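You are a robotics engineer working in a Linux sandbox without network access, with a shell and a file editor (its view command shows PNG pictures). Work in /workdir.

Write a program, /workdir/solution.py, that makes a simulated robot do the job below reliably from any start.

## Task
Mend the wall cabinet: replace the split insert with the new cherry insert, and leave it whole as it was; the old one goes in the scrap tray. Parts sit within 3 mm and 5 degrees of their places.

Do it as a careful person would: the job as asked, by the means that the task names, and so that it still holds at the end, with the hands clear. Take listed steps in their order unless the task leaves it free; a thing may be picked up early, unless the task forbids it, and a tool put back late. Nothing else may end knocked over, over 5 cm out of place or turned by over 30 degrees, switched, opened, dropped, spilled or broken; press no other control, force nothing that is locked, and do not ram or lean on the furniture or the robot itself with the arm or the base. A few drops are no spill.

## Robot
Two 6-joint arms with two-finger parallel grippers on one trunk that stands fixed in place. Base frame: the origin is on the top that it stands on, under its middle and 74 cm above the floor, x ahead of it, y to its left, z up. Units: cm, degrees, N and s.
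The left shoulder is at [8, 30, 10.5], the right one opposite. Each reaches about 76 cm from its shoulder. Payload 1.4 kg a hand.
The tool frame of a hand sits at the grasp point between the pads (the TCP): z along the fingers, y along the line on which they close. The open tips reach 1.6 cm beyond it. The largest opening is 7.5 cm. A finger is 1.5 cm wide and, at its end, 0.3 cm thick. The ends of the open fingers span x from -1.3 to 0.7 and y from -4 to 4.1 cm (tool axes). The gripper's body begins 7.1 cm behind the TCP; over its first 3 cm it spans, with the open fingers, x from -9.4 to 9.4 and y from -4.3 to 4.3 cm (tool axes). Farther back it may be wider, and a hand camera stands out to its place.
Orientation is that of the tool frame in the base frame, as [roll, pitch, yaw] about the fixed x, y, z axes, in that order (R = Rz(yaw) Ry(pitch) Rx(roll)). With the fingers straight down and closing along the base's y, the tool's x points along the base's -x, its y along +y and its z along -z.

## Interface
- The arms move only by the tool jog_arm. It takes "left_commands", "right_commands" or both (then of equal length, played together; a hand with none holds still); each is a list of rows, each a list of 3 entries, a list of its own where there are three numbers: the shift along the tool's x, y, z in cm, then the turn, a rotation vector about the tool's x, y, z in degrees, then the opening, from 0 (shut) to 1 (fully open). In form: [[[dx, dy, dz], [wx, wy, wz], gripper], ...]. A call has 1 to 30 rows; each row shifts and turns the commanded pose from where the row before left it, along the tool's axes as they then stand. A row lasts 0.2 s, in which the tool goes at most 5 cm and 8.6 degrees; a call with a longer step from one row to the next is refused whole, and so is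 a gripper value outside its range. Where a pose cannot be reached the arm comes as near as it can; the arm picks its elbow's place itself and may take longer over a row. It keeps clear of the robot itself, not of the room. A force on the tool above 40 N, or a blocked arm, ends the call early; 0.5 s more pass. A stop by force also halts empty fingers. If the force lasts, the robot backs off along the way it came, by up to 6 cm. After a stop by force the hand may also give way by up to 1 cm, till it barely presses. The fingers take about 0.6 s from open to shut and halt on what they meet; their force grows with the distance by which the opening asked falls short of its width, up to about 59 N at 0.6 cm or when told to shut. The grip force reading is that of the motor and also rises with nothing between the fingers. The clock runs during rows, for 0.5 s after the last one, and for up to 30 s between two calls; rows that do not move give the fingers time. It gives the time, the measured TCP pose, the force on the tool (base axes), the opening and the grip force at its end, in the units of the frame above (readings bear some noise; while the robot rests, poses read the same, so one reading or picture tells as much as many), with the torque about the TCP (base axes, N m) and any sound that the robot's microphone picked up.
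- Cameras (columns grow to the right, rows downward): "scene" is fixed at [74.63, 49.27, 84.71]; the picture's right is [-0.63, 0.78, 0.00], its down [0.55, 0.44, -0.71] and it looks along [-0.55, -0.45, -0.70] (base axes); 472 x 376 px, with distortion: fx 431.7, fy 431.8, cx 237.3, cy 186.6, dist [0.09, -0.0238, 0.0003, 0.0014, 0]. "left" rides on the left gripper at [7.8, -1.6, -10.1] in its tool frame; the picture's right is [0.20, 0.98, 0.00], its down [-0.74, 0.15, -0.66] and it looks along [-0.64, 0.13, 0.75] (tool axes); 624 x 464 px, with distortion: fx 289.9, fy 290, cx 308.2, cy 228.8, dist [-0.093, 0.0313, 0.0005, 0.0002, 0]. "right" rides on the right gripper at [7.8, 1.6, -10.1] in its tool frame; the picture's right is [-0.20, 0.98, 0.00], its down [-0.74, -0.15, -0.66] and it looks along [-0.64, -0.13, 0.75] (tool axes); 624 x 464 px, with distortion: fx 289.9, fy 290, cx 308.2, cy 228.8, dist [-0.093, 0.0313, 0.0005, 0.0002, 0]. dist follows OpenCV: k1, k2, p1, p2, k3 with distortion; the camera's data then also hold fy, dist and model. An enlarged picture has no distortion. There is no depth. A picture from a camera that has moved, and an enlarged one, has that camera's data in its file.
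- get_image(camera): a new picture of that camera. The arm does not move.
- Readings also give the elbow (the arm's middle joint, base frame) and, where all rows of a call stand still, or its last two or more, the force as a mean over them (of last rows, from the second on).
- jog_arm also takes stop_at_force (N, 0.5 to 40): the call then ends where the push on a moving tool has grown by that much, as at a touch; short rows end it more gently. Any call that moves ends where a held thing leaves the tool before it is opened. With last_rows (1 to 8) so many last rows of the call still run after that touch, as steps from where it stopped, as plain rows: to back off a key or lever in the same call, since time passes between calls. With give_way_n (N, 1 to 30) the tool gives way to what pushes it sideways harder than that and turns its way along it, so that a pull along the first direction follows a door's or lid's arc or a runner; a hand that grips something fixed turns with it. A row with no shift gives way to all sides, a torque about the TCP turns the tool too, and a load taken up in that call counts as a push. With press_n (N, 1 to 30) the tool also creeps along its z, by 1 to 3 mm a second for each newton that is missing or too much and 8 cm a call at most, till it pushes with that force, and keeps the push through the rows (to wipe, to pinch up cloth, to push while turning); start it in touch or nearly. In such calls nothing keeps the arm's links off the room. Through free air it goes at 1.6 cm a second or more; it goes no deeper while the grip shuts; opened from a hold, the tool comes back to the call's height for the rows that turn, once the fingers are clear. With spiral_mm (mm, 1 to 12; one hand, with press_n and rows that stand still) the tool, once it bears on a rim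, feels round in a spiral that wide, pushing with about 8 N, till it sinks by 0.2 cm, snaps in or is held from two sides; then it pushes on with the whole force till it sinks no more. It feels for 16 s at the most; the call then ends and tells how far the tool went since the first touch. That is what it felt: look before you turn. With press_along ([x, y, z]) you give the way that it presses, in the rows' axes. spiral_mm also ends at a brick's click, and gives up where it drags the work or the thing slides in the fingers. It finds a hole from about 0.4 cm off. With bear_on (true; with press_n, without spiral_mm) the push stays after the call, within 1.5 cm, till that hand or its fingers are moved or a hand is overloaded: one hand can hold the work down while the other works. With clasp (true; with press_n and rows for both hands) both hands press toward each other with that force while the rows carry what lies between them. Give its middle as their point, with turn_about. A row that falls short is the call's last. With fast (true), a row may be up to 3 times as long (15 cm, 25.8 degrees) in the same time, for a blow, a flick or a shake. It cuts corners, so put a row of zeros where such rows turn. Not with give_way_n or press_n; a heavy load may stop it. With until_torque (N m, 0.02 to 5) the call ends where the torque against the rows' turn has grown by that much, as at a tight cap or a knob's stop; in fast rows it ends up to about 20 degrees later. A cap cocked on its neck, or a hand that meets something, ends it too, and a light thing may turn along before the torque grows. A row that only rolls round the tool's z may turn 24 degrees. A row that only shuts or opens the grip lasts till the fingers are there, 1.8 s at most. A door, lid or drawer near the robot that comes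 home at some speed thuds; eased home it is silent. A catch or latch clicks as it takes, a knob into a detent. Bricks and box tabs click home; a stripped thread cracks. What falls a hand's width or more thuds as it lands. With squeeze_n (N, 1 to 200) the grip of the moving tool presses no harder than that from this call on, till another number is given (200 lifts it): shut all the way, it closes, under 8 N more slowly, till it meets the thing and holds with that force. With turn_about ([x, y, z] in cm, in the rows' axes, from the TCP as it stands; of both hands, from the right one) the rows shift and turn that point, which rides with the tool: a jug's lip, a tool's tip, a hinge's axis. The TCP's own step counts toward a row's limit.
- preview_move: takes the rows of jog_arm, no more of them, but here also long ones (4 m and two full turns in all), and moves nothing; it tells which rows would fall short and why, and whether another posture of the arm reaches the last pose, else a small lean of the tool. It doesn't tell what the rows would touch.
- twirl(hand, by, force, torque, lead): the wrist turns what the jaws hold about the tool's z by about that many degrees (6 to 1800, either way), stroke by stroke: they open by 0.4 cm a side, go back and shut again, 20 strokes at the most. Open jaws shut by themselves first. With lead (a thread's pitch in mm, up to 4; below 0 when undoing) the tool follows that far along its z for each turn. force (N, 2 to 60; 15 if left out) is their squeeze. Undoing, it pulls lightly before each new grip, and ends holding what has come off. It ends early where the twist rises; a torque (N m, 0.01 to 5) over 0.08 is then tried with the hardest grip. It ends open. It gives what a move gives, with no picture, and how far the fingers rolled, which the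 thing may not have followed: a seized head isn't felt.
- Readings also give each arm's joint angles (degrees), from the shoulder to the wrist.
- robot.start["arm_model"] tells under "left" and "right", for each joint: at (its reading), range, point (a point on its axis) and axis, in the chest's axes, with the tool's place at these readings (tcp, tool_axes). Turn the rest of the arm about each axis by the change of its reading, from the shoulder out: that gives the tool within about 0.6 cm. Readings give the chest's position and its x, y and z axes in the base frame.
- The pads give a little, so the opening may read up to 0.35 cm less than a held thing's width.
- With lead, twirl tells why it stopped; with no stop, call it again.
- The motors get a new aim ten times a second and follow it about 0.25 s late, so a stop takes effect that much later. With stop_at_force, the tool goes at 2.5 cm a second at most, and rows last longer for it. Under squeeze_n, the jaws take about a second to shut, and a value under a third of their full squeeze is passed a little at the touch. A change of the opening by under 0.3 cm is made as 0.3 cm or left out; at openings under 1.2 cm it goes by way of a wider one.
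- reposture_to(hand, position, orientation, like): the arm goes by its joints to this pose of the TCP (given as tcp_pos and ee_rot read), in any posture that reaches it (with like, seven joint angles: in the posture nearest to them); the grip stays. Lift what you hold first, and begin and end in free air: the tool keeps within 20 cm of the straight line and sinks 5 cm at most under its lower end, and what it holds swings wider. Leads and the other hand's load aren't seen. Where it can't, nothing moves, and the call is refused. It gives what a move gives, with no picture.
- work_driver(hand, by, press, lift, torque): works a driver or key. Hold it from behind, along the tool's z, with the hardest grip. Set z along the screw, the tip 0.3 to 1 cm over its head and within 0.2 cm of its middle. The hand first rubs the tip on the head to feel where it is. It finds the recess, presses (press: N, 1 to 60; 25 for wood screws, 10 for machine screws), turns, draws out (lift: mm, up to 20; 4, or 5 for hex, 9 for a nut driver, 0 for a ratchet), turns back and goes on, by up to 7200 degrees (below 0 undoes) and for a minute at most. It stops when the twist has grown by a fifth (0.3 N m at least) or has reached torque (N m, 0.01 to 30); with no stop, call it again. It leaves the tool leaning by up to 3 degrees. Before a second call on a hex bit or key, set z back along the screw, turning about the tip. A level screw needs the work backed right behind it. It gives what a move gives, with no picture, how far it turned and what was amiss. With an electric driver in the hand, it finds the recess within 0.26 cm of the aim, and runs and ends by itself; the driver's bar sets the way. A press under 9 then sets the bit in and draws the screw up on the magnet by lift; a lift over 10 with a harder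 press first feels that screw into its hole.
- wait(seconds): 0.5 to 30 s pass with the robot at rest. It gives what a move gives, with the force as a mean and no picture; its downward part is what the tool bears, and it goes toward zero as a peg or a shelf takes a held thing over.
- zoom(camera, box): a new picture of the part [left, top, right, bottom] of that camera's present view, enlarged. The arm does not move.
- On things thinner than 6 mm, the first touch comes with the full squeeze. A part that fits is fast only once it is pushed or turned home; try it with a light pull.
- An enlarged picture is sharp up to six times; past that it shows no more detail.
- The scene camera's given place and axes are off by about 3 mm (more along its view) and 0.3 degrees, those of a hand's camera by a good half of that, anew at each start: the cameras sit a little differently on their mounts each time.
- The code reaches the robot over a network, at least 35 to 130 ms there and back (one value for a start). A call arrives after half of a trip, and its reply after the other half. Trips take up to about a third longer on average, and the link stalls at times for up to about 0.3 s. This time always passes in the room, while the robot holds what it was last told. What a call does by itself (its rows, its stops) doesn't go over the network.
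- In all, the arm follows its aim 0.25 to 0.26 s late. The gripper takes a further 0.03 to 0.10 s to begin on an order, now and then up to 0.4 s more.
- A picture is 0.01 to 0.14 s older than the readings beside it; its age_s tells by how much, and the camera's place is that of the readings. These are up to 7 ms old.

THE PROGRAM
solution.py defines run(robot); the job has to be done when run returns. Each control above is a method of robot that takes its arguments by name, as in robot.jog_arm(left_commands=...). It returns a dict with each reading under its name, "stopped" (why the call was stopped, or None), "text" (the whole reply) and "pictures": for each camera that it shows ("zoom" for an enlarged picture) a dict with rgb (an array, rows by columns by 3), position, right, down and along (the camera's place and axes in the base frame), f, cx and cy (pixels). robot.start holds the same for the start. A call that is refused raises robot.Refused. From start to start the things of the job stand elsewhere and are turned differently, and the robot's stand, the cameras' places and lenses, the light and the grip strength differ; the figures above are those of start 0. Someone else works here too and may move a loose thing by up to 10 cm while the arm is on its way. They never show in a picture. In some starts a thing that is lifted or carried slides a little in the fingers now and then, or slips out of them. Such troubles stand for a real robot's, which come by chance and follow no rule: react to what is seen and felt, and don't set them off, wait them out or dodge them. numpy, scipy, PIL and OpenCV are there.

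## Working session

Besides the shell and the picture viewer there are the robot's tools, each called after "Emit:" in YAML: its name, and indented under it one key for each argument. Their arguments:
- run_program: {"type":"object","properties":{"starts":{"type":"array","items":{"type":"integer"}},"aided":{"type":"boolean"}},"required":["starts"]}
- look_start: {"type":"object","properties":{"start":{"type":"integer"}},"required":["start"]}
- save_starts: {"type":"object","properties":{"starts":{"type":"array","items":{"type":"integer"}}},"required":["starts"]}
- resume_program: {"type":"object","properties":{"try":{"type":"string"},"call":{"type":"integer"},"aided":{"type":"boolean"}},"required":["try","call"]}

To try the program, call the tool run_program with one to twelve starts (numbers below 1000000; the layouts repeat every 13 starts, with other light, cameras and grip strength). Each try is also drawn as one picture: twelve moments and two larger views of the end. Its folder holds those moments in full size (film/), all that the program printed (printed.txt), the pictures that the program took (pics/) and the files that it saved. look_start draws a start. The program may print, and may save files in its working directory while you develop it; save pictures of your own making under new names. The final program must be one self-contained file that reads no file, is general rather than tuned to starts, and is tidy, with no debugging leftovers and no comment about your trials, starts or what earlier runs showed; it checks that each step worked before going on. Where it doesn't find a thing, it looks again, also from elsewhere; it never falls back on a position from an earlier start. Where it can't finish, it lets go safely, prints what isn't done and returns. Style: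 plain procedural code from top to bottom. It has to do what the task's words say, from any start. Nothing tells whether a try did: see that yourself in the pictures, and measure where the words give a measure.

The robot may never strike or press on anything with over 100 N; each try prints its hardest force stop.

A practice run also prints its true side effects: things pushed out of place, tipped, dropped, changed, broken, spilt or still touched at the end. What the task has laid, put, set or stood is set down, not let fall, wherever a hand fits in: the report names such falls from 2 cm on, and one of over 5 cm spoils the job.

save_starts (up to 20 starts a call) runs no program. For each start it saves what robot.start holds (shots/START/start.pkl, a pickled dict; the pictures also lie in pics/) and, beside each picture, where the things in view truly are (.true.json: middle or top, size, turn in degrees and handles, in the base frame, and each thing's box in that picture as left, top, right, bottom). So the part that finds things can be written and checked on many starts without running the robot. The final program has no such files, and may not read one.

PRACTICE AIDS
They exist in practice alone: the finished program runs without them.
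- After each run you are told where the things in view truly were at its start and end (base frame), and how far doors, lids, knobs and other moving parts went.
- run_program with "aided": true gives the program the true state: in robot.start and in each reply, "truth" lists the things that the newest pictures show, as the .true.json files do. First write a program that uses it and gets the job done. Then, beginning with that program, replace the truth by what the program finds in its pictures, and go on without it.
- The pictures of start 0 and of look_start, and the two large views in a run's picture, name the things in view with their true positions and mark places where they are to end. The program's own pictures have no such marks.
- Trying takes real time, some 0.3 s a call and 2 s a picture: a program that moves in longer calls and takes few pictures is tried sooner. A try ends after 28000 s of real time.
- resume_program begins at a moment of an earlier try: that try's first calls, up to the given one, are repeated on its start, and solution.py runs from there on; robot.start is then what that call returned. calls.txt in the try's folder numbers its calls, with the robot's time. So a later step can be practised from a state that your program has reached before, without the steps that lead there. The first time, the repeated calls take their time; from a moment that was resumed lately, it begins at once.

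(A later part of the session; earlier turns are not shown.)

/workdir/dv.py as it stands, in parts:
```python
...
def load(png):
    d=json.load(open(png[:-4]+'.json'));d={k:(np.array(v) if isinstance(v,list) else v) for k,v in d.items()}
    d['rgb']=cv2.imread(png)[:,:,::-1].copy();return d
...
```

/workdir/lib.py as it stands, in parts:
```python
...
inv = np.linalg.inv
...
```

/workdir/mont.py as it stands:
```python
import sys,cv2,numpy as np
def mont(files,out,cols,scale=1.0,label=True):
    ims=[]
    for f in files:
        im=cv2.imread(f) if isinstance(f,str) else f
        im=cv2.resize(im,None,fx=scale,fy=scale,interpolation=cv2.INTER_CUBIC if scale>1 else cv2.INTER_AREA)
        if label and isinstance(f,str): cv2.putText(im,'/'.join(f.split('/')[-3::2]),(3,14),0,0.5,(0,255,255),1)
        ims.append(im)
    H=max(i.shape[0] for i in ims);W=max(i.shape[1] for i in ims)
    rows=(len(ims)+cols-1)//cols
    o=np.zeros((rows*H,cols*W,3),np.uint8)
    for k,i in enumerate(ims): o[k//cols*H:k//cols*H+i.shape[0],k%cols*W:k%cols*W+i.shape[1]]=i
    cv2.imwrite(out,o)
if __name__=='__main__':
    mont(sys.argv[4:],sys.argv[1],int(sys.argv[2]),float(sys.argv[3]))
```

```bash
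cd /workdir; cat src/c_vision.py
```

```text
# ---------------------------------------------------------------- seeing

def box(x0, x1, y0, y1, z0, z1):
    return np.array([[min(x0, x1), min(y0, y1), z0], [max(x0, x1), max(y0, y1), z1]], float)


def inside(P, boxes):
    return ((P[:, None] > boxes[:, 0]) & (P[:, None] < boxes[:, 1])).all(2).any(1)


def shape(boxes, spacing=0.45):
    """Boxes joined to one body, with points and directions along the creases of its surface."""
    boxes, eye = np.array(boxes), np.eye(3)
    rows = []
    for b in boxes:
        for a, i, j in ((0, 1, 2), (1, 0, 2), (2, 0, 1)):
            length = b[1, a] - b[0, a]
            along = np.arange(np.ceil(b[0, a] / spacing + 0.3), b[1, a] / spacing - 0.3) * spacing
            along = along if length > 2 * spacing else [b[0, a] + length / 2]
            for u in b[:, i]:
                for v in b[:, j]:
                    P = np.outer(along, eye[a]) + u * eye[i] + v * eye[j]
                    corners = np.array([s * eye[i] + t * eye[j] for s in (-1, 1) for t in (-1, 1)])
                    solid = np.array([inside(P + 0.02 * c, boxes) for c in corners]).T
                    crease = solid.sum(1) % 2 == 1
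                    out = -(solid @ corners)
                    rows.append(np.c_[P, np.tile(eye[a], (len(P), 1)), out, solid.sum(1) == 1][crease])
    rows = np.unique(np.vstack(rows).round(3), axis=0)
    return {"boxes": boxes, "points": rows[:, :3], "along": rows[:, 3:6], "out": rows[:, 6:9], "convex": rows[:, 9] > 0}


def prepare(picture, mount=None, opening=0.0):
    """A picture freed of distortion, with a mask of what the hand's own fingers leave free."""
    rgb, f, c = picture["rgb"], picture["f"], np.array([picture["cx"], picture["cy"]])
    free = np.ones(rgb.shape[:2], np.uint8)
    if np.any(picture.get("dist", 0)):
        pad = 30 if picture["dist"][0] < 0 else 0
        K = np.array([[f, 0, c[0]], [0, picture.get("fy", f), c[1]], [0, 0, 1]])
        c = c + pad
        maps = cv2.initUndistortRectifyMap(K, np.array(picture["dist"], float), None,
                                           np.array([[f, 0, c[0]], [0, f, c[1]], [0, 0, 1]]),
                                           (rgb.shape[1] + 2 * pad, rgb.shape[0] + 2 * pad), cv2.CV_32FC1)
        rgb = cv2.remap(rgb, *maps, cv2.INTER_CUBIC, borderMode=cv2.BORDER_REPLICATE)
        free = cv2.remap(free, *maps, cv2.INTER_NEAREST)
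    view = {"rgb": rgb, "f": f, "c": c}
    if mount is not None:
        for part in hand_hulls(opening):
            outline = cv2.convexHull(project(view, apply(inv(mount), part)).astype(np.int32))
            cv2.fillConvexPoly(free, outline, 0)
    view["free"] = cv2.erode(free, np.ones((7, 7), np.uint8), borderValue=0) > 0
    view["tone"] = cv2.GaussianBlur(np.log(rgb.astype(np.float32) + 25), (0, 0), 0.7)
    return view


def hand_hulls(opening):
    """Corners of the two fingers and of the gripper's body, in the tool's frame."""
    g = opening / 2
    finger = np.array([(0.3, 0, 1.7), (-1.3, 0, 1.7), (0.3, 0.35, 1.7), (-1.3, 0.35, 1.7), (0.7, 0, -5.0),
                       (0.7, 2.3, -4.6), (0.7, 2.3, -6.8), (0.7, 0, -6.8), (-9.4, 0, -6.8), (-9.4, 0, -5.2)])
    body = np.array([(x, y, z) for x in (0.7, -9) for y in (-4.8, 4.8) for z in (-6.0, -9.5)])
    return [(finger + (0, g, 0)) * (1, s, 1) for s in (-1, 1)] + [body]


def project(view, P):
    return view["c"] + view["f"] * P[..., :2] / np.maximum(P[..., 2:], 0.3)


def hidden(P, eye, solids, balls):
    """Which points are cut off from the eye by the placed boxes or by the balls."""
    cut = np.zeros(len(P), bool)
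    for T, boxes in solids:
        A = apply(inv(T), P)
        D = apply(inv(T), eye) - A
        D = np.where(np.abs(D) < 1e-9, 1e-9, D)[:, None]
        t0, t1 = (boxes[:, 0] - A[:, None]) / D, (boxes[:, 1] - A[:, None]) / D
        cut |= (np.maximum(np.minimum(t0, t1).max(2), 0) < np.minimum(np.maximum(t0, t1).min(2), 1)).any(1)
    if balls is not None:
        D = eye - P
        V = balls[0] - P[:, None]
        t = np.clip(np.einsum("nkj,nj->nk", V, D) / (D * D).sum(1)[:, None], 0, 1)
        cut |= (norm(V - t[..., None] * D[:, None], axis=2) < balls[1]).any(1)
    return cut


def in_view(view, uv):
    col, row = np.round(uv[..., 0]).astype(int), np.round(uv[..., 1]).astype(int)
    rows, cols = view["free"].shape
    return (col >= 0) & (col < cols) & (row >= 0) & (row < rows) & view["free"][row.clip(0, rows - 1), col.clip(0, cols - 1)]


def visible(view, camera, T, body, solids):
    """Indices of the body's crease points that the view shows."""
    P = apply(inv(camera) @ T, body["points"])
    k = np.flatnonzero((P[:, 2] > 2) & in_view(view, project(view, P)))
    lifted = apply(T, body["points"][k] + 0.02 * body["out"][k])
    return k[~hidden(lifted, camera[:3, 3], solids, view.get("balls"))]


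def outline(view, M, points, along):
    """Points in the camera's frame and in the picture, their edges' normals there, and the edges' foreshortening."""
    P = apply(M, points)
    uv = project(view, P)
    d = project(view, P + 0.01 * along @ M[:3, :3].T) - uv
    length = norm(d, axis=1) + 1e-9
    return P, uv, np.c_[-d[:, 1], d[:, 0]] / length[:, None], 100 * length


def edge_offsets(view, uv, normal, reach):
    """How far along its normal the likeliest edge of the picture lies from each point, and its strength."""
    s = np.arange(-np.ceil(reach) - 1.5, np.ceil(reach) + 1.6, 0.5)
    tangent = np.c_[normal[:, 1], -normal[:, 0]]
    profile = 0
    for t in (-2, -1, 0, 1, 2):
        grid = ((uv + t * tangent)[:, None] + s[None, :, None] * normal[:, None]).astype(np.float32)
        profile = profile + cv2.remap(view["tone"], grid[..., 0], grid[..., 1], cv2.INTER_CUBIC,
                                      borderMode=cv2.BORDER_REPLICATE) / 5
    g = norm(profile[:, 2:] - profile[:, :-2], axis=2)
    s = s[2:-2]
    peak = (g[:, 1:-1] >= g[:, :-2]) & (g[:, 1:-1] > g[:, 2:])
    merit = peak * g[:, 1:-1] / (g[:, 1:-1] + 0.12) * np.exp(-0.5 * (s / (0.6 * reach)) ** 2)
    k, n = merit.argmax(1), np.arange(len(uv))
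    a, b, c = g[n, k], g[n, k + 1], g[n, k + 2]
    return s[k] + 0.25 * np.clip((a - c) / (a - 2 * b + c - 1e-9), -1, 1), b * peak[n, k]


def edge_maps(view, blur):
    """Edge strength of the picture for twelve directions, softened by blur pixels."""
    if ("maps", blur) not in view:
        gx, gy = (cv2.Sobel(view["tone"], cv2.CV_32F, 1 - k, k) / 8 for k in (0, 1))
        maps = []
        for a in np.radians(np.arange(12) * 15):
            across = norm(gx * np.cos(a) + gy * np.sin(a), axis=2)
            lengthwise = norm(gy * np.cos(a) - gx * np.sin(a), axis=2)
            g = np.maximum(across - 2 * lengthwise - 0.01, 0).astype(np.float32)
            g = g / (g + 0.06)
            size = int(blur) * 2 + 1
            g = cv2.dilate(cv2.GaussianBlur(g, (0, 0), 0.8), cv2.getStructuringElement(cv2.MORPH_ELLIPSE, (size, size)))
            maps.append(cv2.GaussianBlur(g, (0, 0), 0.5 + blur / 2))
        view["maps", blur] = np.array(maps)
    return view["maps", blur]


def match(view, M, points, along, blur):
    """For each of many poses in the camera's frame: the mean edge strength under the points."""
    maps, scores = edge_maps(view, blur), []
    both = np.r_[points, points + 0.05 * along].T.astype(np.float32)
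    for k in range(0, len(M), 2000):
        part = M[k:k + 2000].astype(np.float32)
        uv = project(view, (part[:, :3, :3] @ both + part[:, :3, 3:]).transpose(0, 2, 1))
        uv, d = uv[:, :len(points)], uv[:, len(points):] - uv[:, :len(points)]
        turn = np.round(np.arctan2(d[..., 0], -d[..., 1]) * (12 / np.pi)).astype(int) % 12
        col = np.round(uv[..., 0]).astype(int).clip(0, maps.shape[2] - 1)
        row = np.round(uv[..., 1]).astype(int).clip(0, maps.shape[1] - 1)
        scores.append(np.where(in_view(view, uv), maps[turn, row, col], 0.1).mean(1))
    return np.concatenate(scores)


def skew(P):
    return np.cross(P[:, None, :], np.eye(3)[None]).transpose(0, 2, 1)


def adjust(poses, views, bodies, links, reaches=(6, 4, 3, 2, 2, 1.5)):
    """Fits the poses of cameras and bodies to the edges in the views.

    A link (a, b, Z, spread) says that b lies at Z in a's frame, or in the base frame where a is None.
    Gives the poses, their covariances and, for each view and body, the points seen and the share that fit.
    """
    poses = dict(poses)
    at = {name: slice(6 * k, 6 * k + 6) for k, name in enumerate(poses)}
    size = 6 * len(poses)
    for reach in reaches:
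        solids = [(poses[name], body["boxes"]) for name, body in bodies.items()]
        found, support = [], {}
        for number, view in enumerate(views):
            camera = poses[view["camera"]]
            for name, body in bodies.items():
                k = visible(view, camera, poses[name], body, solids)
                support[number, name] = (0, 0.0)
                if len(k) > 3:
                    P, uv, normal, scale = outline(view, inv(camera) @ poses[name], body["points"][k], body["along"][k])
                    offset, strength = edge_offsets(view, uv, normal, reach * view.get("wide", 1.0))
                    worth = np.minimum(0.45 * scale / 4, 1.5) * np.where(body["convex"][k], 1.0, 0.4)
                    weight = worth * strength ** 2 / (strength ** 2 + 0.06 ** 2)
                    found.append((view, name, body["points"][k], uv + offset[:, None] * normal, normal, weight))
                    near = np.abs(offset) < 1.0 * view.get("wide", 1.0)
                    support[number, name] = (worth.sum(), (weight * near).sum() / worth.sum())
        for _ in range(3):
            H, g = np.zeros((size, size)), np.zeros(size)
            for view, name, points, target, normal, weight in found:
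                M = inv(poses[view["camera"]]) @ poses[name]
                P = apply(M, points)
                r = ((project(view, P) - target) * normal).sum(1)
                G = np.c_[normal, -(normal * P[:, :2]).sum(1) / P[:, 2]] * (view["f"] / P[:, 2:])
                J = np.zeros((len(P), size))
                J[:, at[view["camera"]]] = -np.c_[G, np.radians(np.cross(P, G))]
                J[:, at[name]] = np.c_[G @ M[:3, :3], np.radians(np.cross(points, G @ M[:3, :3]))]
                wide = view.get("wide", 1.0)
                W = weight / (1 + (r / (0.3 * reach * wide)) ** 2) ** 2 / (1.2 * wide) ** 2
                H += J.T @ (J * W[:, None])
                g += J.T @ (W * r)
            for a, b, Z, spread in links:
                root = np.diag(1 / np.array(spread, float)) if np.ndim(spread) == 1 else inv(np.linalg.cholesky(spread))
                M = poses[b] if a is None else inv(poses[a]) @ poses[b]
                J = np.zeros((6, size))
                J[:, at[b]] = root
                if a is not None:
                    J[:, at[a]] = -root @ carry(M)
                H += J.T @ J
                g += J.T @ root @ untwist(inv(Z) @ M)
            d = -np.linalg.solve(H, g)
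            poses = {name: T @ twist(d[at[name]]) for name, T in poses.items()}
    C = inv(H)
    return poses, {(a, b): C[at[a], at[b]] for a in poses for b in poses}, support


def carry(M):
    """Turns a small twist of a frame into the twist of a frame that rides at M in it."""
    R = M[:3, :3].T
    A = np.zeros((6, 6))
    A[:3, :3] = A[3:, 3:] = R
    A[:3, 3:] = np.radians(R @ np.cross(np.eye(3), M[:3, 3]).T)
    return A


def draw(rng, spread, count):
    """Random twists with that spread (sizes or a covariance), the null twist first."""
    root = np.diag(spread) if np.ndim(spread) == 1 else np.linalg.cholesky(spread)
    V = rng.normal(size=(count, 6)) @ root.T
    V[0] = 0
    return V


def search(score, spread, blurs=(8, 4, 2, 1), count=4000, keep=3):
    """The few distinct twists within about that spread that score best, refined from coarse to fine."""
    rng = np.random.default_rng(2)
    V, scale = draw(rng, spread, count), 0.3
    for blur in blurs:
        V = V[np.argsort(-score(V, blur))]
        heads = V[:60] if blur != blurs[-1] else V[:1]
        if blur != blurs[-1]:
            V = np.r_[heads, np.repeat(heads, 30, 0) + scale * draw(rng, spread, 30 * len(heads))]
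            scale *= 0.55
    root = np.diag(spread) if np.ndim(spread) == 1 else np.linalg.cholesky(spread)
    best = []
    for v in V[:300]:
        if len(best) < keep and all(norm(np.linalg.solve(root, v - u)) > 0.5 for u in best):
            best.append(v)
    return best


def thin(k, most=220):
    return k[np.random.default_rng(3).permutation(len(k))[:most]]
```

```bash
cd /workdir; cat src/d_world.py src/z_dev.py src/x_open.py mk.sh; cat dbg.py
```

```text
# ---------------------------------------------------------------- the things and where they are

def pairs(x0, x1, y0, y1, z0, z1):
    return [box(x0, x1, s * y0, s * y1, z0, z1) for s in (-1, 1)]


# The carcass's frame lies on the table under its middle: x toward the panelled side, y along it, z up.
SHAPES = {
    "carcass": shape([box(-6, 6, -16, 16, 0, 1.2), *pairs(-5.4, 5.7, 14.2, 15.4, 1.2, 20.5),
                      *pairs(4, 5.2, 11.8, 14.2, 1.2, 18.1), box(4, 5.2, -1.3, 1.3, 1.2, 18.1),
                      box(4, 5.2, -14.2, 14.2, 1.2, 3.7), box(4, 5.2, -11.8, 11.8, 9.5, 12.3),
                      box(4.4, 4.8, -11.8, 11.8, 3.7, 9.5)]),
    "board": shape([box(-6, 6, -16, 16, 0, 1.2), box(4, 5.2, -11, 11, 1.2, 3.8)]),
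    "rail": shape([box(-0.6, 0.6, -14.6, 14.6, 0, 3)]),
    "insert": shape([box(-0.2, 0.2, -5.75, 5.75, 0, 6.9)]),
}
SEATS = {"board": pose((0, 0, 20.5)), "rail": pose((4.6, 0, 18.1)),
         "old": pose((4.6, 6.55, 11.7)), "sound": pose((4.6, -6.55, 11.7))}
SEATED = np.array([0.03, 0.03, 0.02, 0.1, 0.1, 0.1])
STILL = np.array([0.03, 0.03, 0.005, 0.01, 0.01, 0.1])
NUDGED = np.array([0.3, 0.3, 0.005, 0.01, 0.01, 1.0])
HAND_PLAY = np.array([0.08, 0.08, 0.08, 0.2, 0.2, 0.2])


def note(w, name, on, T, spread, kind=None):
    """Keeps in mind that a thing lies at T on another, in a hand, or on the table (None), within that spread."""
    kind = kind or w["things"][name]["kind"]
    w["things"][name] = {"on": on, "at": T, "spread": np.array(spread, float), "kind": kind}


def place_of(w, name):
    if name in HANDS:
        return tool(w, name)
    thing = w["things"][name]
    return thing["at"] if thing["on"] is None else place_of(w, thing["on"]) @ thing["at"]


def take(w, camera, around=None):
    """A view of this camera; an enlarged one if points are given that it should hold."""
    mount = w["mount"].get(camera)
    if around is None:
        picture = call(w, "get_image", camera=camera)["pictures"][camera]
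    else:
        lens = w["robot"].start["pictures"][camera]
        T = w["scene"][0] if camera == "scene" else tool(w, camera) @ mount
        K = np.array([[lens["f"], 0, lens["cx"]], [0, lens["fy"], lens["cy"]], [0, 0, 1]])
        P = apply(inv(T), around)
        uv = cv2.projectPoints(P, np.zeros(3), np.zeros(3), K, np.array(lens["dist"], float))[0][:, 0]
        size = np.array(lens["rgb"].shape[1::-1])
        low, high = (uv.min(0) - 4).clip(0, size - 40), (uv.max(0) + 4).clip(40, size)
        picture = call(w, "zoom", camera=camera, box=[int(v) for v in (*low, *high)])["pictures"]["zoom"]
    view = prepare(picture, mount, gap(w, camera) if camera in HANDS else 0)
    balls = [arm_balls(w["arm"][hand], angles(w, hand), gap(w, hand)) for hand in HANDS if hand != camera]
    view["balls"] = (np.vstack([b[0][0] for b in balls]), np.concatenate([b[1] for b in balls]))
    view["camera"] = camera
    return view


def sure(thing):
    return thing["spread"][:3].max() < 0.11 and thing["spread"][3:].max() < 0.6


def interpret(w, views):
    """Fits all cameras and things to the views: the doubtful ones are sought first."""
    things = w["things"]
    bodies = {name: SHAPES[thing["kind"]] for name, thing in things.items()}
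    links, spreads = [], {}
    poses = {name: place_of(w, name) for name in things}
    for hand in HANDS:
        poses[hand] = tool(w, hand) @ w["mount"][hand]
        J = sensitivity(w["ideal"][hand], w["errors"][hand][0], angles(w, hand), w["mount"][hand])[1][0]
        spreads[hand] = J @ w["errors"][hand][1] @ J.T + np.diag(HAND_PLAY ** 2)
    poses["scene"], spreads["scene"] = w["scene"]
    links += [(None, camera, poses[camera], spread) for camera, spread in spreads.items()]
    for name, thing in things.items():
        seen_from = inv(w["mount"][thing["on"]]) if thing["on"] in HANDS else np.eye(4)
        links.append((thing["on"], name, seen_from @ thing["at"], thing["spread"]))

    def riders(name):
        return [name] + [n for child, thing in things.items() if thing["on"] == name for n in riders(child)]

    def moved(poses, name, v):
        D = poses[name] @ twist(v) @ inv(poses[name])
        return {n: D @ T if n in riders(name) else T for n, T in poses.items()}

    def options(poses, name, spread, unknown):
        """The likeliest twists of one camera or thing, with what rides on it, against all that is known."""
        solids = [(poses[n], body["boxes"]) for n, body in bodies.items()]
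        group, jobs = riders(name), []
        for view in views:
            carried = view["camera"] in group
            names = [n for n in bodies if (n in group) != carried and (n in group or n not in unknown)]
            if names and view["camera"] not in unknown:
                shown = [(inv(poses[name]) @ poses[n], bodies[n], visible(view, poses[view["camera"]], poses[n], bodies[n], solids))
                         for n in names]
                P = np.vstack([apply(T, body["points"][k]) for T, body, k in shown])
                D = np.vstack([body["along"][k] @ T[:3, :3].T for T, body, k in shown])
                k = thin(np.arange(len(P)))
                if len(k) > 8:
                    jobs.append((view, inv(poses[view["camera"]]) @ poses[name], P[k], D[k], carried))
        if not jobs:
            return [np.zeros(6)]

        def score(V, blur):
            return sum(len(P) * match(view, M @ (inv(twists(V)) if carried else twists(V)), P, D, blur)
                       for view, M, P, D, carried in jobs) / sum(len(job[2]) for job in jobs)

        sizes = spread if np.ndim(spread) == 1 else np.sqrt(np.diag(spread))
        pixels = 12 * sizes[:3].max() + 4 * sizes[3:].max()
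        blurs = [b for b in (8, 4, 2, 1) if b < max(pixels / 2, 3)]
        return search(score, 1.3 * spread if np.ndim(spread) == 1 else 1.7 * spread, blurs, int(np.clip(12 * pixels ** 2, 500, 12000)))

    cameras = [view["camera"] for view in views]
    doubtful = [(name, things[name]["spread"]) for name in things if not sure(things[name]) and name == "carcass"]
    doubtful += [(hand, spreads[hand]) for hand in HANDS if hand in cameras]
    doubtful += [(name, things[name]["spread"]) for name in things if not sure(things[name]) and name != "carcass"]
    guesses, unknown = [poses], {name for name, _ in doubtful}
    for name, spread in doubtful:
        unknown.discard(name)
        first, *others = options(guesses[0], name, spread, unknown)
        guesses = [moved(g, name, first) for g in guesses] + [moved(guesses[0], name, v) for v in others[:1]]
    fits = [adjust(guess, views, bodies, links, (4, 3, 2)) for guess in guesses]
    best = max(fits, key=lambda fit: sum(count * share for count, share in fit[2].values()) / (1e-9 + sum(count for count, _ in fit[2].values())))
    return (*adjust(best[0], views, bodies, links, (2, 1.5, 1.5)), spreads)


def tally(support, views, names, camera=None):
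    """How many points of these things were in view, and the share of them that fit."""
    rows = [v for (number, name), v in support.items() if name in names and camera in (None, views[number]["camera"])]
    count = sum(n for n, _ in rows)
    return count, sum(n * share for n, share in rows) / max(count, 1e-9)


def learn(w, views):
    """Takes from the views where the things are and how the arms are bent."""
    poses, C, support, spreads = interpret(w, views)
    things = w["things"]
    fixed = [name for name, thing in things.items() if thing["on"] not in HANDS]
    for hand in HANDS:
        count, share = tally(support, views, fixed, hand)
        if count > 40 and share > 0.42:
            gain, axes = np.linalg.eigh(inv(C[hand, hand]) - inv(spreads[hand]))
            q = angles(w, hand)
            rides = inv(chain(w["ideal"][hand], q)[0][0]) @ reading(w, hand) @ w["mount"][hand]
            w["sightings"][hand].append((q, rides, poses[hand], axes / gain.clip(0.01) @ axes.T))
            w["errors"][hand] = calibrate(w["ideal"][hand], w["errors"][hand][0], w["sightings"][hand][-40:])
            w["arm"][hand] = bent(w["ideal"][hand], w["errors"][hand][0])
    if tally(support, views, fixed, "scene")[1] > 0.42:
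        w["scene"] = (poses["scene"], C["scene", "scene"] + np.diag([0.005] * 6) ** 2)
    for name, thing in things.items():
        count, share = tally(support, views, [name])
        thing["seen"] = (count, share)
        if count > 15 and share > 0.3:
            on = thing["on"]
            base = np.eye(4) if on is None else poses[on] @ inv(w["mount"][on]) if on in HANDS else poses[on]
            thing["at"] = inv(base) @ poses[name]
    w["last"] = poses
    return poses, support


def cabinet_points(w, low=0.0, high=25.0):
    return apply(place_of(w, "carcass"), [(x, y, z) for x in (-6, 6) for y in (-16, 0, 16) for z in (low, high)])


def look(w, *cameras):
    views = [take(w, c, cabinet_points(w, 6, 27) if c == "scene" else None) for c in cameras]
    return learn(w, views)


def obstacles(w):
    found = [(place_of(w, name), b) for name, thing in w["things"].items() if thing["on"] not in HANDS
             for b in SHAPES[thing["kind"]]["boxes"]]
    return found + [(pose(), b) for b in (box(10, 36, 14, 48, 0, 8), box(-8, 2, -4, 4, 0, 80), box(-40, -6, -65, -8, 0, 32),
                                          box(38, 100, -120, -42, -70, 17))]


def grip_pose(T, hand, point, tilt):
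    """The tool closing across a part's faces at this point of it, leaning along the part away from the hand's side."""
    return T @ pose(point, rot((0, 0, -90 if hand == "left" else 90)) @ rot((0, 180 - tilt, 0)))


# ---- dev hooks
import pickle, time, builtins
np.set_printoptions(precision=2, suppress=True, linewidth=200)
_learn = learn
_N = [0]
def _truth(w, name):
    return [t for t in w.get("truth", []) if t["name"] == name]
def learn(w, views):
    _N[0] += 1
    keep = {k: v for k, v in w.items() if k != "robot"}
    keep["now"] = {k: v for k, v in w["now"].items() if k != "pictures"}
    slim = [{k: v for k, v in view.items() if k != "tone"} for view in views]
    for v in slim: v["rgb"] = cv2.imencode(".png", v["rgb"])[1]; v["free"] = cv2.imencode(".png", v["free"].astype(np.uint8))[1]
    blob = pickle.dumps((keep, slim))
    before = {h: tool(w, h) for h in HANDS}
    t0 = time.process_time()
    out = _learn(w, views)
    poses, support = out[:2]
    pickle.dump((blob, poses), open("look%03d.pkl" % _N[0], "wb"))
    txt = "look%03d t=%.0f c%d %.1fs" % (_N[0], w["now"]["t"], _C[0], time.process_time() - t0)
    for i, v in enumerate(views):
        txt += " | " + v["camera"][0] + " " + " ".join("%s:%d/%.2f" % (n[:3], c, s) for (k, n), (c, s) in support.items() if k == i and c > 8)
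        if v["camera"] in HANDS: txt += " d%s" % np.round(untwist(inv(before[v["camera"]]) @ poses[v["camera"]] @ inv(w["mount"][v["camera"]])), 1)
    print(txt)
    return out
_call = call
_C = [0]
def call(w, name, **args):
    _C[0] += 1
    r = _call(w, name, **args)
    if "truth" in r: w["truth"] = r["truth"]
    if r.get("stopped"): print("   STOP c%d" % _C[0], r["stopped"])
    for k in r:
        if "sound" in k or "heard" in k: print("   SOUND c%d" % _C[0], k, r[k])
    return r
def state(w, hand, tag=""):
    C = place_of(w, "carcass")
    print("  ", tag, "c%d" % _C[0], hand, "tcp", apply(inv(C), tool(w, hand)[:3, 3]), "lag", reading(w, hand)[:3, 3] - w["aim"][hand][:3, 3],
          untwist(inv(w["aim"][hand]) @ reading(w, hand))[3:], "F", w["now"][hand + "_contact_force"], "gap", gap(w, hand), "q", angles(w, hand).round())

def view_from(w, hand, az, el, d, pts=None):
    C=place_of(w,'carcass');s=w['arm'][hand]['side'];a=np.radians(az*s);e=np.radians(el)
    q=view_posture(w,hand,cabinet_points(w,8,22) if pts is None else apply(C,pts),C[:3,:3]@np.array([np.cos(a)*np.cos(e),np.sin(a)*np.cos(e),np.sin(e)]),d)
    travel(w,hand,q)
def run(robot):
    w=begin(robot)
    t=[t for t in robot.start['truth'] if t['name']=='wall cabinet carcass'][0]
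    note(w,'carcass',None,flat(*t['centre'][:2],t['yaw']-90),STILL,'carcass')
    for n in SEATS: note(w,n,'carcass',SEATS[n],SEATED,n if n in SHAPES else 'insert')
    for az,el,d in((30,20,35),(80,40,35),(110,25,35)):
        for hand in HANDS: view_from(w,hand,az,el,d)
        look(w,'left','right','scene')
    view_from(w,'left',45,15,32);look(w,'left')
    h='right';B=place_of(w,'board')
    set_grip(w,h,4)
    pre=grip_pose(B,h,(4.6,0,6.5),42)
    Q,m=solve(w['arm'][h],pre);print(m);assert m[0]>0;travel(w,h,Q[0]);settle(w,h,pre);look(w,h,'left','scene')
    G=grip_pose(place_of(w,'board'),h,(4.6,0,2.85),42);glide(w,h,[G]);settle(w,h,G);look(w,h,'left','scene');state(w,h,'at')
    set_grip(w,h,0);state(w,h,'shut');look(w,h,'left','scene')
    note(w,'board',h,inv(tool(w,h))@place_of(w,'board'),[.1,.1,.1,.5,.5,.5])
    for k in range(8):
        follow(w,h,[shifted(w['aim'][h],(0,0,.5))],rest=2);state(w,h,'lift');print([(t['centre'],t['yaw'],t['tilt']) for t in _truth(w,'cabinet top board')+_truth(w,'wall cabinet carcass')])
    look(w,h,'left','scene')
    take(w,'scene',cabinet_points(w,16,27)[[0,1,6,7]]);take(w,'scene',cabinet_points(w,16,27)[[4,5,10,11]]);take(w,'left',cabinet_points(w,16,27)[[4,5,10,11]])
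#!/bin/sh
cd /workdir; cat src/[a-h]_*.py > lib.py; cat lib.py "$@" > solution.py; python3 -c "import solution"
import cv2,numpy as np
def overlay(S,view,poses,bodies,scale=2,crop=None):
    im=view['rgb'][:,:,::-1].copy();im[~view['free']]=(im[~view['free']]*.6+(60,0,0)).astype(np.uint8)
    im=cv2.resize(im,None,fx=scale,fy=scale,interpolation=cv2.INTER_CUBIC)
    solids=[(poses[n],b['boxes']) for n,b in bodies.items()];cam=poses[view['camera']];U=[]
    for c,(n,b) in zip([(0,255,0),(255,0,255),(255,128,0),(0,0,255),(0,255,255),(255,255,255)],bodies.items()):
        k=S.visible(view,cam,poses[n],b,solids)
        uv=(S.project(view,S.apply(S.inv(cam)@poses[n],b['points'][k]))+.5)*scale-.5;U.append(uv)
        for u in uv: cv2.circle(im,tuple((u*16).astype(int)),10,c,-1,cv2.LINE_AA,4)
    if crop:
        U=np.vstack(U)
        if len(U):
            a=np.maximum(U.min(0)-crop,0).astype(int);b=(U.max(0)+crop).astype(int);im=im[a[1]:b[1],a[0]:b[0]]
    return im
```

```bash
cd /workdir; python3 mont.py v/m.png 2 1.4 runs/007_start0/pics/06[0-5]*.png; cat runs/007_start0/printed.txt | cut -c1-260 | tail -40
```

```text
look001 t=19 c7 3.4s | l car:436/0.81 boa:371/0.81 rai:46/0.99 d[-0.2 -0.3  0.2 -0.1 -0.2 -1. ] | r car:552/0.61 boa:364/0.66 rai:47/0.99 d[-0.1  0.3 -0.2  0.4 -1.   1.7] | s car:610/0.63 boa:477/0.59 rai:53/0.99
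look002 t=42 c14 2.1s | l car:318/0.76 boa:339/0.73 d[-0.1 -0.7  0.1  0.9  0.6  0.7] | r car:464/0.77 boa:386/0.71 rai:33/0.97 d[-0.1 -0.5  0.1 -0.2  0.4 -0.7] | s car:620/0.64 boa:474/0.56 rai:53/0.99
look003 t=57 c20 1.8s | l car:354/0.78 boa:291/0.58 d[-0.1 -0.   0.  -0.6 -0.1 -0.1] | r car:547/0.75 boa:225/0.63 rai:14/0.73 d[-0.2  0.   0.1 -0.1 -0.1 -0.1] | s car:620/0.64 boa:480/0.55 rai:53/0.99
look004 t=68 c23 0.8s | l car:534/0.76 boa:337/0.78 rai:36/0.98 d[ 0.  -0.2 -0.1 -0.2  0.   0.2]
[14.89]
look005 t=84 c30 1.7s | r boa:174/0.80 d[-0.6  0.2 -0.2  0.9 -0.7  0.4] | l car:535/0.73 boa:336/0.81 rai:36/0.98 d[ 0.  -0.1 -0.  -0.1  0.1  0.1] | s car:593/0.64 boa:429/0.57 rai:53/0.99
look006 t=87 c34 1.7s | r boa:146/0.78 d[ 0.   0.1  0.  -0.2 -0.1  0.1] | l car:534/0.73 boa:312/0.78 rai:36/0.98 d[ 0.  -0.   0.  -0.   0.   0.1] | s car:592/0.65 boa:391/0.57 rai:53/0.99
   at c34 right tcp [ 4.57  0.03 23.43] lag [ 0.06 -0.06  0.08] [0.06 0.16 0.23] F [0.8, 1.3, 1.1] gap 4.0 q [ 47.  -6.  90.  66.  58. -43.]
   shut c35 right tcp [ 4.82  0.08 23.47] lag [0.3  0.02 0.13] [0.66 0.15 0.01] F [1.7, 0.7, 2.3] gap 1.18 q [ 47.  -6.  90.  65.  58. -43.]
look007 t=90 c38 1.6s | r boa:113/0.87 d[ 0.  -0.   0.  -0.  -0.   0.1] | l car:536/0.74 boa:313/0.79 rai:36/0.98 d[ 0. -0.  0. -0.  0.  0.] | s car:597/0.65 boa:390/0.59 rai:53/0.99
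   lift c39 right tcp [ 4.84  0.08 23.51] lag [ 0.3   0.02 -0.33] [0.46 0.35 0.01] F [-1.3, 0.0, -4.6] gap 1.18 q [ 47.  -5.  90.  66.  58. -43.]
[([18.6, -3.0, 22.5], 97.0, 0), ([18.6, -2.9, 10.7], 97.0, 0)]
   lift c40 right tcp [ 4.84  0.08 23.69] lag [ 0.29  0.02 -0.65] [0.16 0.86 0.23] F [-0.9, 0.3, -4.6] gap 1.18 q [ 47.  -5.  88.  67.  59. -43.]
[([18.6, -3.0, 22.6], 97.0, 1), ([18.6, -2.9, 10.7], 97.0, 0)]
   lift c41 right tcp [ 4.87  0.05 23.98] lag [ 0.32 -0.01 -0.87] [0.06 1.36 0.45] F [-0.4, 1.6, -5.4] gap 1.18 q [ 47.  -4.  87.  68.  59. -43.]
[([18.6, -3.0, 22.9], 97.0, 1), ([18.6, -3.0, 10.7], 97.0, 0)]
   lift c42 right tcp [ 4.85  0.04 24.4 ] lag [ 0.31 -0.03 -0.95] [0.06 1.46 0.45] F [0.0, 1.1, -5.0] gap 1.18 q [ 47.  -4.  85.  69.  59. -43.]
[([18.5, -3.0, 23.3], 97.0, 1), ([18.6, -3.0, 10.7], 97.0, 0)]
   lift c43 right tcp [ 4.6  -0.26 24.88] lag [ 0.1  -0.36 -0.98] [-0.28  2.05  0.76] F [-0.2, -0.2, -4.1] gap 1.18 q [ 47.  -3.  84.  72.  59. -43.]
[([18.3, -3.3, 23.9], 97.0, 2), ([18.6, -3.0, 10.7], 97.0, 0)]
   lift c44 right tcp [ 4.58 -0.35 25.47] lag [ 0.09 -0.46 -0.89] [-0.34  2.15  0.69] F [-1.6, -0.2, -5.4] gap 1.18 q [ 47.  -3.  82.  73.  59. -43.]
[([18.3, -3.4, 24.4], 97.0, 2), ([18.6, -3.0, 10.7], 97.0, 0)]
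   lift c45 right tcp [ 4.6  -0.33 25.9 ] lag [ 0.1  -0.44 -0.96] [-0.11  2.15  0.61] F [-1.6, -1.1, -5.5] gap 1.18 q [ 47.  -2.  80.  74.  59. -43.]
[([18.3, -3.4, 24.9], 97.0, 2), ([18.6, -3.0, 10.7], 97.0, 0)]
   lift c46 right tcp [ 4.61 -0.37 26.45] lag [ 0.12 -0.48 -0.91] [-0.11  2.15  0.61] F [-1.5, -0.4, -4.6] gap 1.18 q [ 47.  -2.  78.  76.  59. -43.]
[([18.3, -3.5, 25.4], 97.0, 2), ([18.6, -3.0, 10.7], 97.0, 0)]
look008 t=102 c49 1.5s | r boa:114/0.84 d[ 0.   0.   0.  -0.1  0.1 -0. ] | l car:616/0.72 boa:330/0.79 rai:149/0.83 d[ 0. -0. -0.  0. -0.  0.] | s car:643/0.61 boa:397/0.74 rai:204/0.91
```

View /workdir/v/m.png

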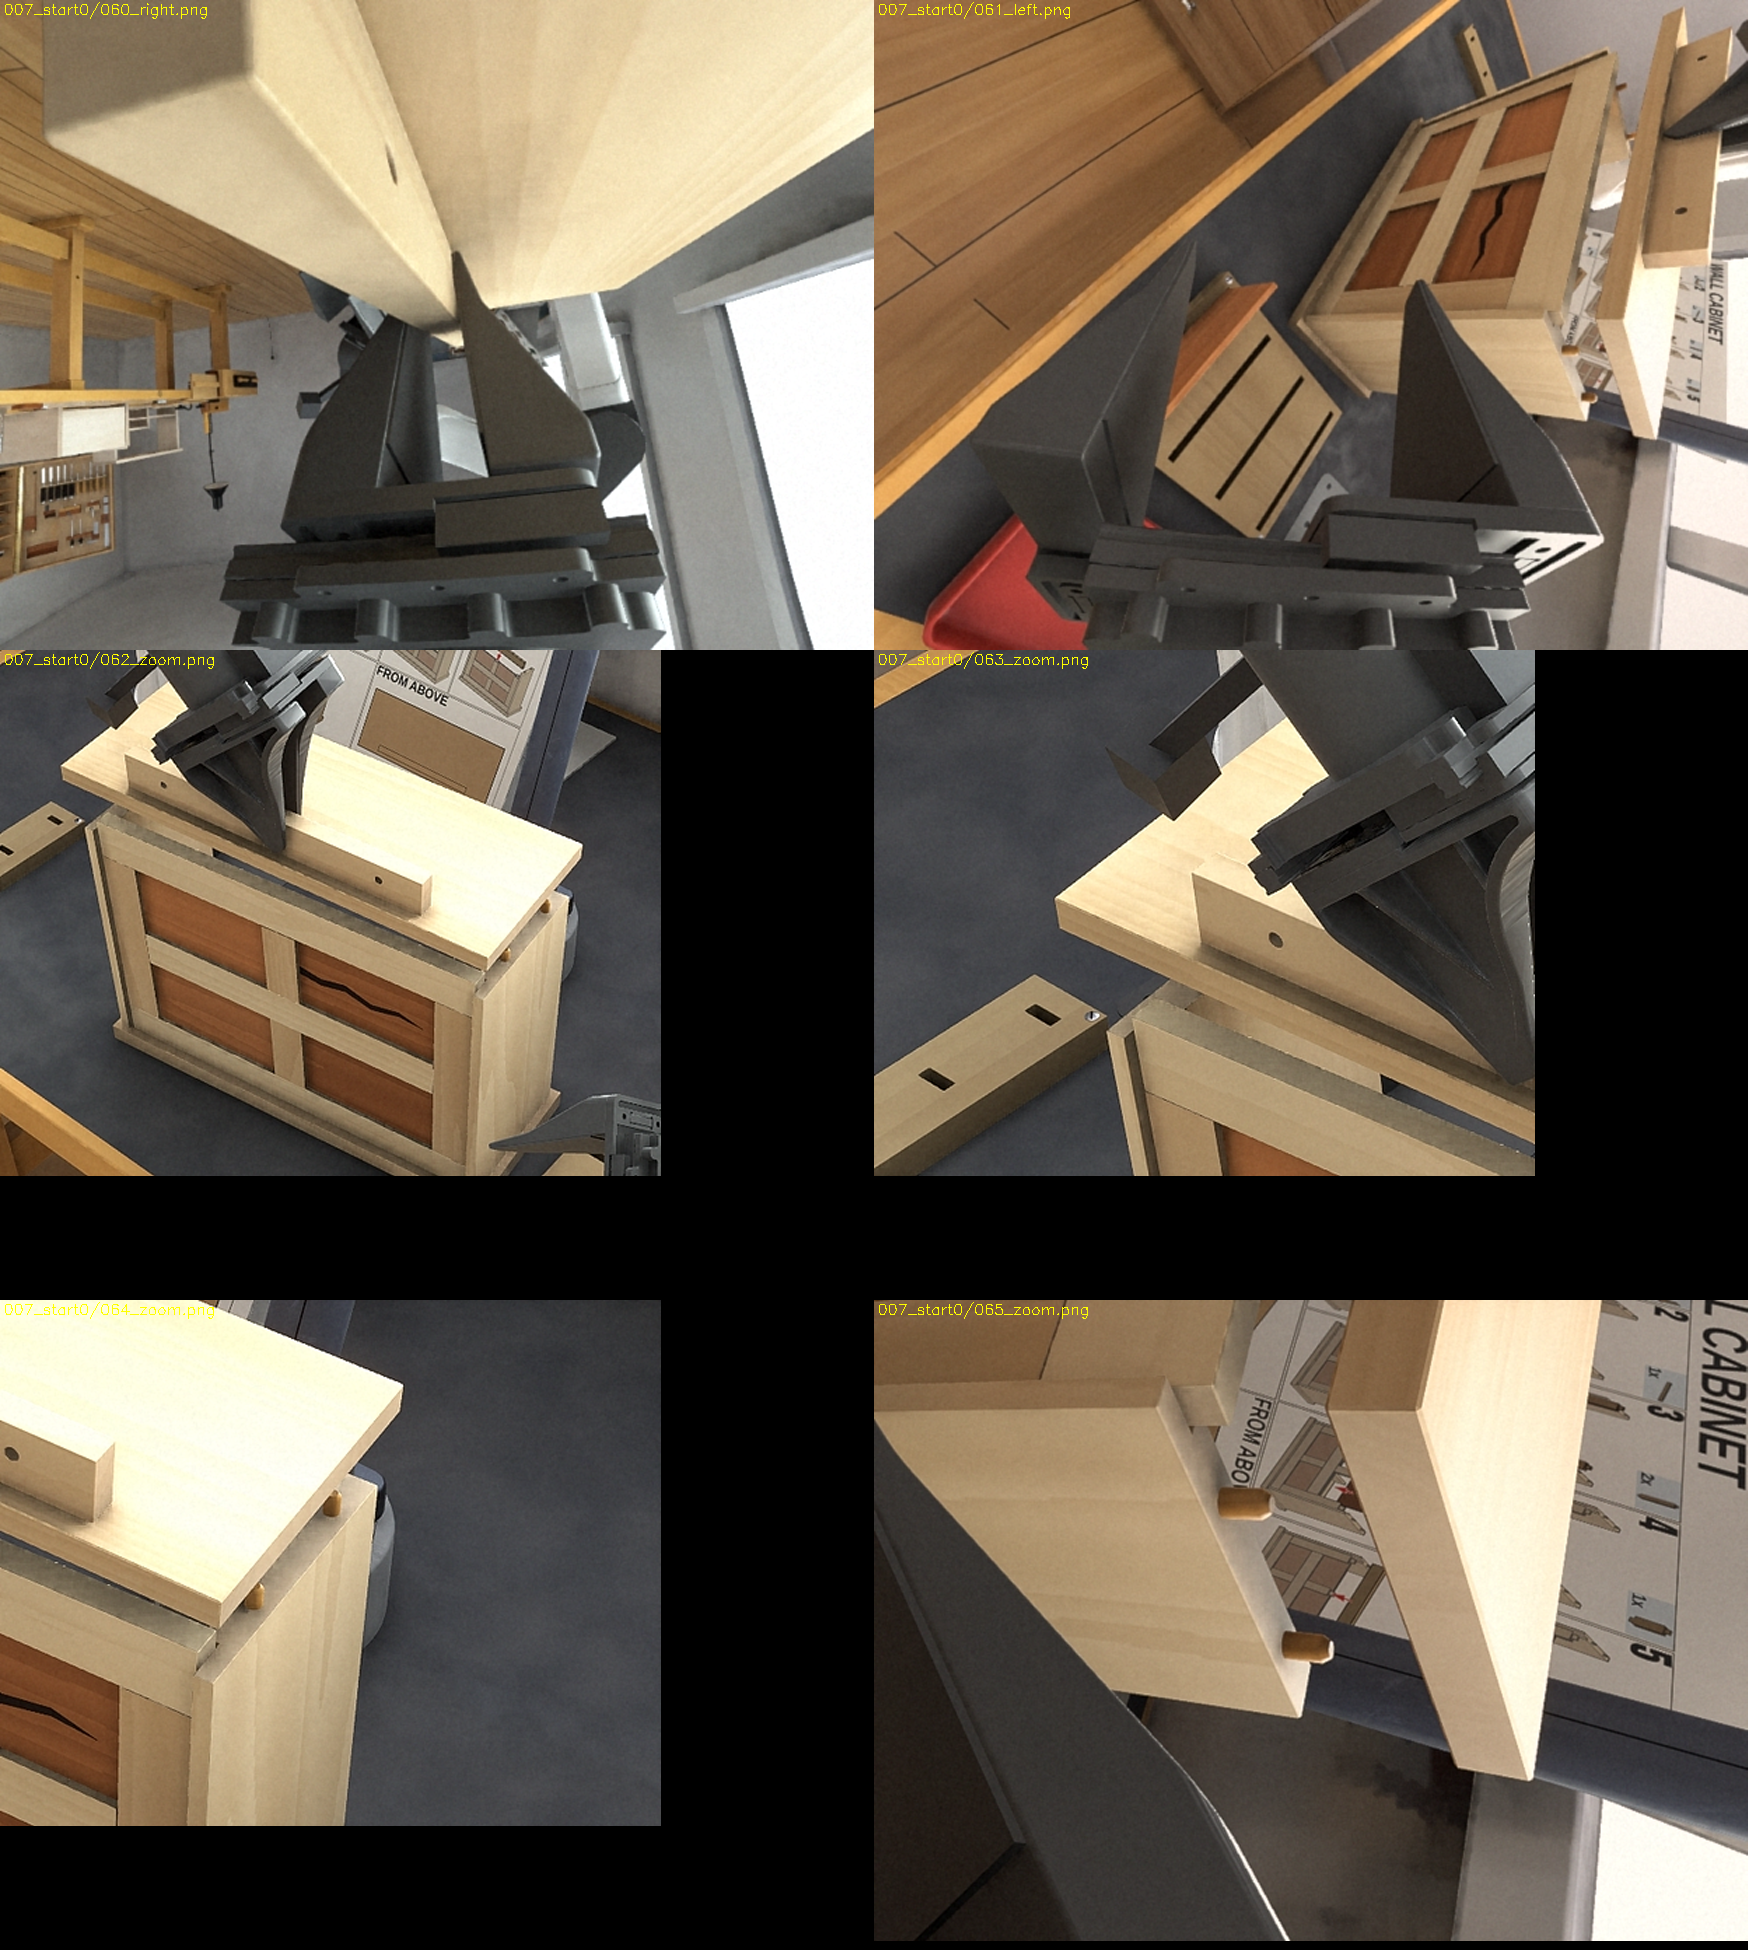

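```bash
cd /workdir; tail -8 runs/007_start0/calls.txt | cut -c1-200; cat dv.py; cat runs/007_start0/pics/065_zoom.json | head -40; python3 - <<'E'
import json
for t in json.load(open('shots/0/pics/000_scene.true.json')) if False else []: print(t)
import glob;print(glob.glob('shots/0/*'),glob.glob('shots/0/*/*'))
import pickle
s=pickle.load(open('shots/0/start.pkl','rb'));print(s.keys());print(s['arm_model']['left'])
E
```

```text
45 100.7 s jog_arm
46 101.9 s jog_arm
47 101.9 s get_image
48 102.0 s get_image
49 102.1 s zoom
50 103.7 s zoom
51 103.8 s zoom
52 103.9 s zoom
import json,cv2,numpy as np,glob,pickle
from kin import *
np.set_printoptions(precision=2,suppress=True,linewidth=200)
def load(png):
    d=json.load(open(png[:-4]+'.json'));d={k:(np.array(v) if isinstance(v,list) else v) for k,v in d.items()}
    d['rgb']=cv2.imread(png)[:,:,::-1].copy();return d
def camT(p):
    return T_(Rot.from_matrix(np.c_[p['right'],p['down'],p['along']]).as_matrix(),p['position'])
def ray(p,uv):
    K=np.array([[p['f'],0,p['cx']],[0,p.get('fy',p['f']),p['cy']],[0,0,1.]])
    x=cv2.undistortPoints(np.array([[uv]],float),K,np.array(p.get('dist',np.zeros(5)),float))[0,0]
    return np.r_[x,1]
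def hit(p,uv,axis,val,T=None):
    T=camT(p) if T is None else T
    d=T[:3,:3]@ray(p,uv);o=T[:3,3];return o+d*(val-o[axis])/d[axis]
{"position": [37.78, 29.48, 28.1], "right": [-0.5408, -0.5371, 0.6473], "down": [-0.7138, 0.7002, -0.0152], "along": [-0.4451, -0.4702, -0.7621], "f": 843.9, "cx": -305.7, "cy": 80.8, "age_s": 0.021}['shots/0/start.pkl', 'shots/0/pics'] ['shots/0/pics/000_scene.png', 'shots/0/pics/000_left.json', 'shots/0/pics/000_left.png', 'shots/0/pics/000_scene.json', 'shots/0/pics/000_scene.true.json', 'shots/0/pics/000_right.true.json', 'shots/0/pics/000_right.png', 'shots/0/pics/000_left.true.json', 'shots/0/pics/000_right.json']
dict_keys(['stopped', 'text', 't', 'left_tcp_pos', 'left_ee_rot', 'left_contact_force', 'left_wrist_torque', 'left_finger_gap', 'left_gripper_force', 'left_joint angles', 'left_elbow', 'right_tcp_pos', 'right_ee_rot', 'right_contact_force', 'right_wrist_torque', 'right_finger_gap', 'right_gripper_force', 'right_joint angles', 'right_elbow', 'chest position', 'chest axes', 'pictures', 'arm_model'])
{'at': [0.43, 25.14, 0.0, 75.82, 79.89, 89.71, 0.38], 'range': [[-148.0, 173.0], [-88.0, 118.0], [0.0, 0.0], [2.0, 175.0], [-88.0, 88.0], [2.0, 178.0], [-118.0, 118.0]], 'point': [[6.0, 30.0, -4.09], [8.0, 29.98, 0.0], [8.0, 29.98, 0.0], [19.22, 29.9, 23.9], [44.41, 29.71, 25.13], [48.25, 29.69, 17.68], [44.25, 29.7, 14.2]], 'axis': [[0.0, 0.0, -1.0], [0.0074, 1.0, 0.0], [0.0, 0.0, 0.0], [0.0074, 1.0, 0.0], [0.0074, 1.0, 0.0], [0.9999, -0.0074, -0.0149], [0.015, 0.0049, 0.9999]], 'slides': [False, False, False, False, False, False, False], 'tcp': [39.65, 29.64, 1.17], 'tool_axes': [[-0.9999, 0.0008, 0.015], [0.0007, 1.0, -0.0049], [-0.015, -0.0049, -0.9999]]}
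```

```bash
cd /workdir; cat > meas.py <<'E'
import pickle,numpy as np,cv2,json
import lib as S
np.set_printoptions(precision=2,suppress=True,linewidth=200)
def loadlook(p):
    blob,poses=pickle.load(open(p,'rb'));w,views=pickle.loads(blob)
    for v in views:
        v['rgb']=cv2.imdecode(v['rgb'],1);v['free']=cv2.imdecode(v['free'],0)>0
        v['tone']=cv2.GaussianBlur(np.log(v['rgb'].astype(np.float32)+25),(0,0),0.7)
    return w,views,poses
def hit(M,f,c,uv,axis,val):
    "M: camera in body frame"
    d=M[:3,:3]@np.r_[(np.array(uv)-c)/f,1];o=M[:3,3];return o+d*(val-o[axis])/d[axis]
E
python3 - <<'E'
from meas import *
w,views,poses=loadlook('runs/007_start0/look008.pkl')
j=json.load(open('runs/007_start0/pics/065_zoom.json'));M=S.inv(poses['carcass'])@poses['left'];c=np.array([j['cx'],j['cy']]);f=j['f']
def P(x,y): return ((x-874+.5)/1.4-.5,(y-1300+.5)/1.4-.5)
for n,uv,a,v in [('side top front outer',(1159,1408),1,15.4),('side top back outer',(1299,1717),1,15.4),('side top front inner',(1171,1376),2,20.5),('d1 top',(1270,1506),1,14.8),('d1 base',(1226,1502),1,14.8),('d2 top',(1328,1650),1,14.8),('d2 base',(1290,1646),1,14.8),('rail end top front',(1217,1384),0,5.2),('rail end top back',(1226,1422),1,14.6),('d1 a',(1245,1488),1,14.8),('d1 b',(1245,1520),1,14.8)]:
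    print(n,hit(M,f,c,P(*uv),a,v))
im=cv2.imread('runs/007_start0/pics/065_zoom.png')[20:320,170:400];cv2.imwrite('v/m.png',cv2.resize(im,None,fx=4,fy=4,interpolation=cv2.INTER_CUBIC))
E
```

```text
side top front outer [ 5.54 15.4  20.54]
side top back outer [-5.37 15.4  20.53]
side top front inner [ 5.31 14.48 20.5 ]
d1 top [ 1.85 14.8  21.35]
d1 base [ 1.93 14.8  20.65]
d2 top [-3.31 14.8  21.34]
d2 base [-3.32 14.8  20.67]
rail end top front [ 5.2  14.6  21.21]
rail end top back [ 4.13 14.6  21.11]
d1 a [ 2.4  14.8  21.07]
d1 b [ 1.35 14.8  20.84]
```

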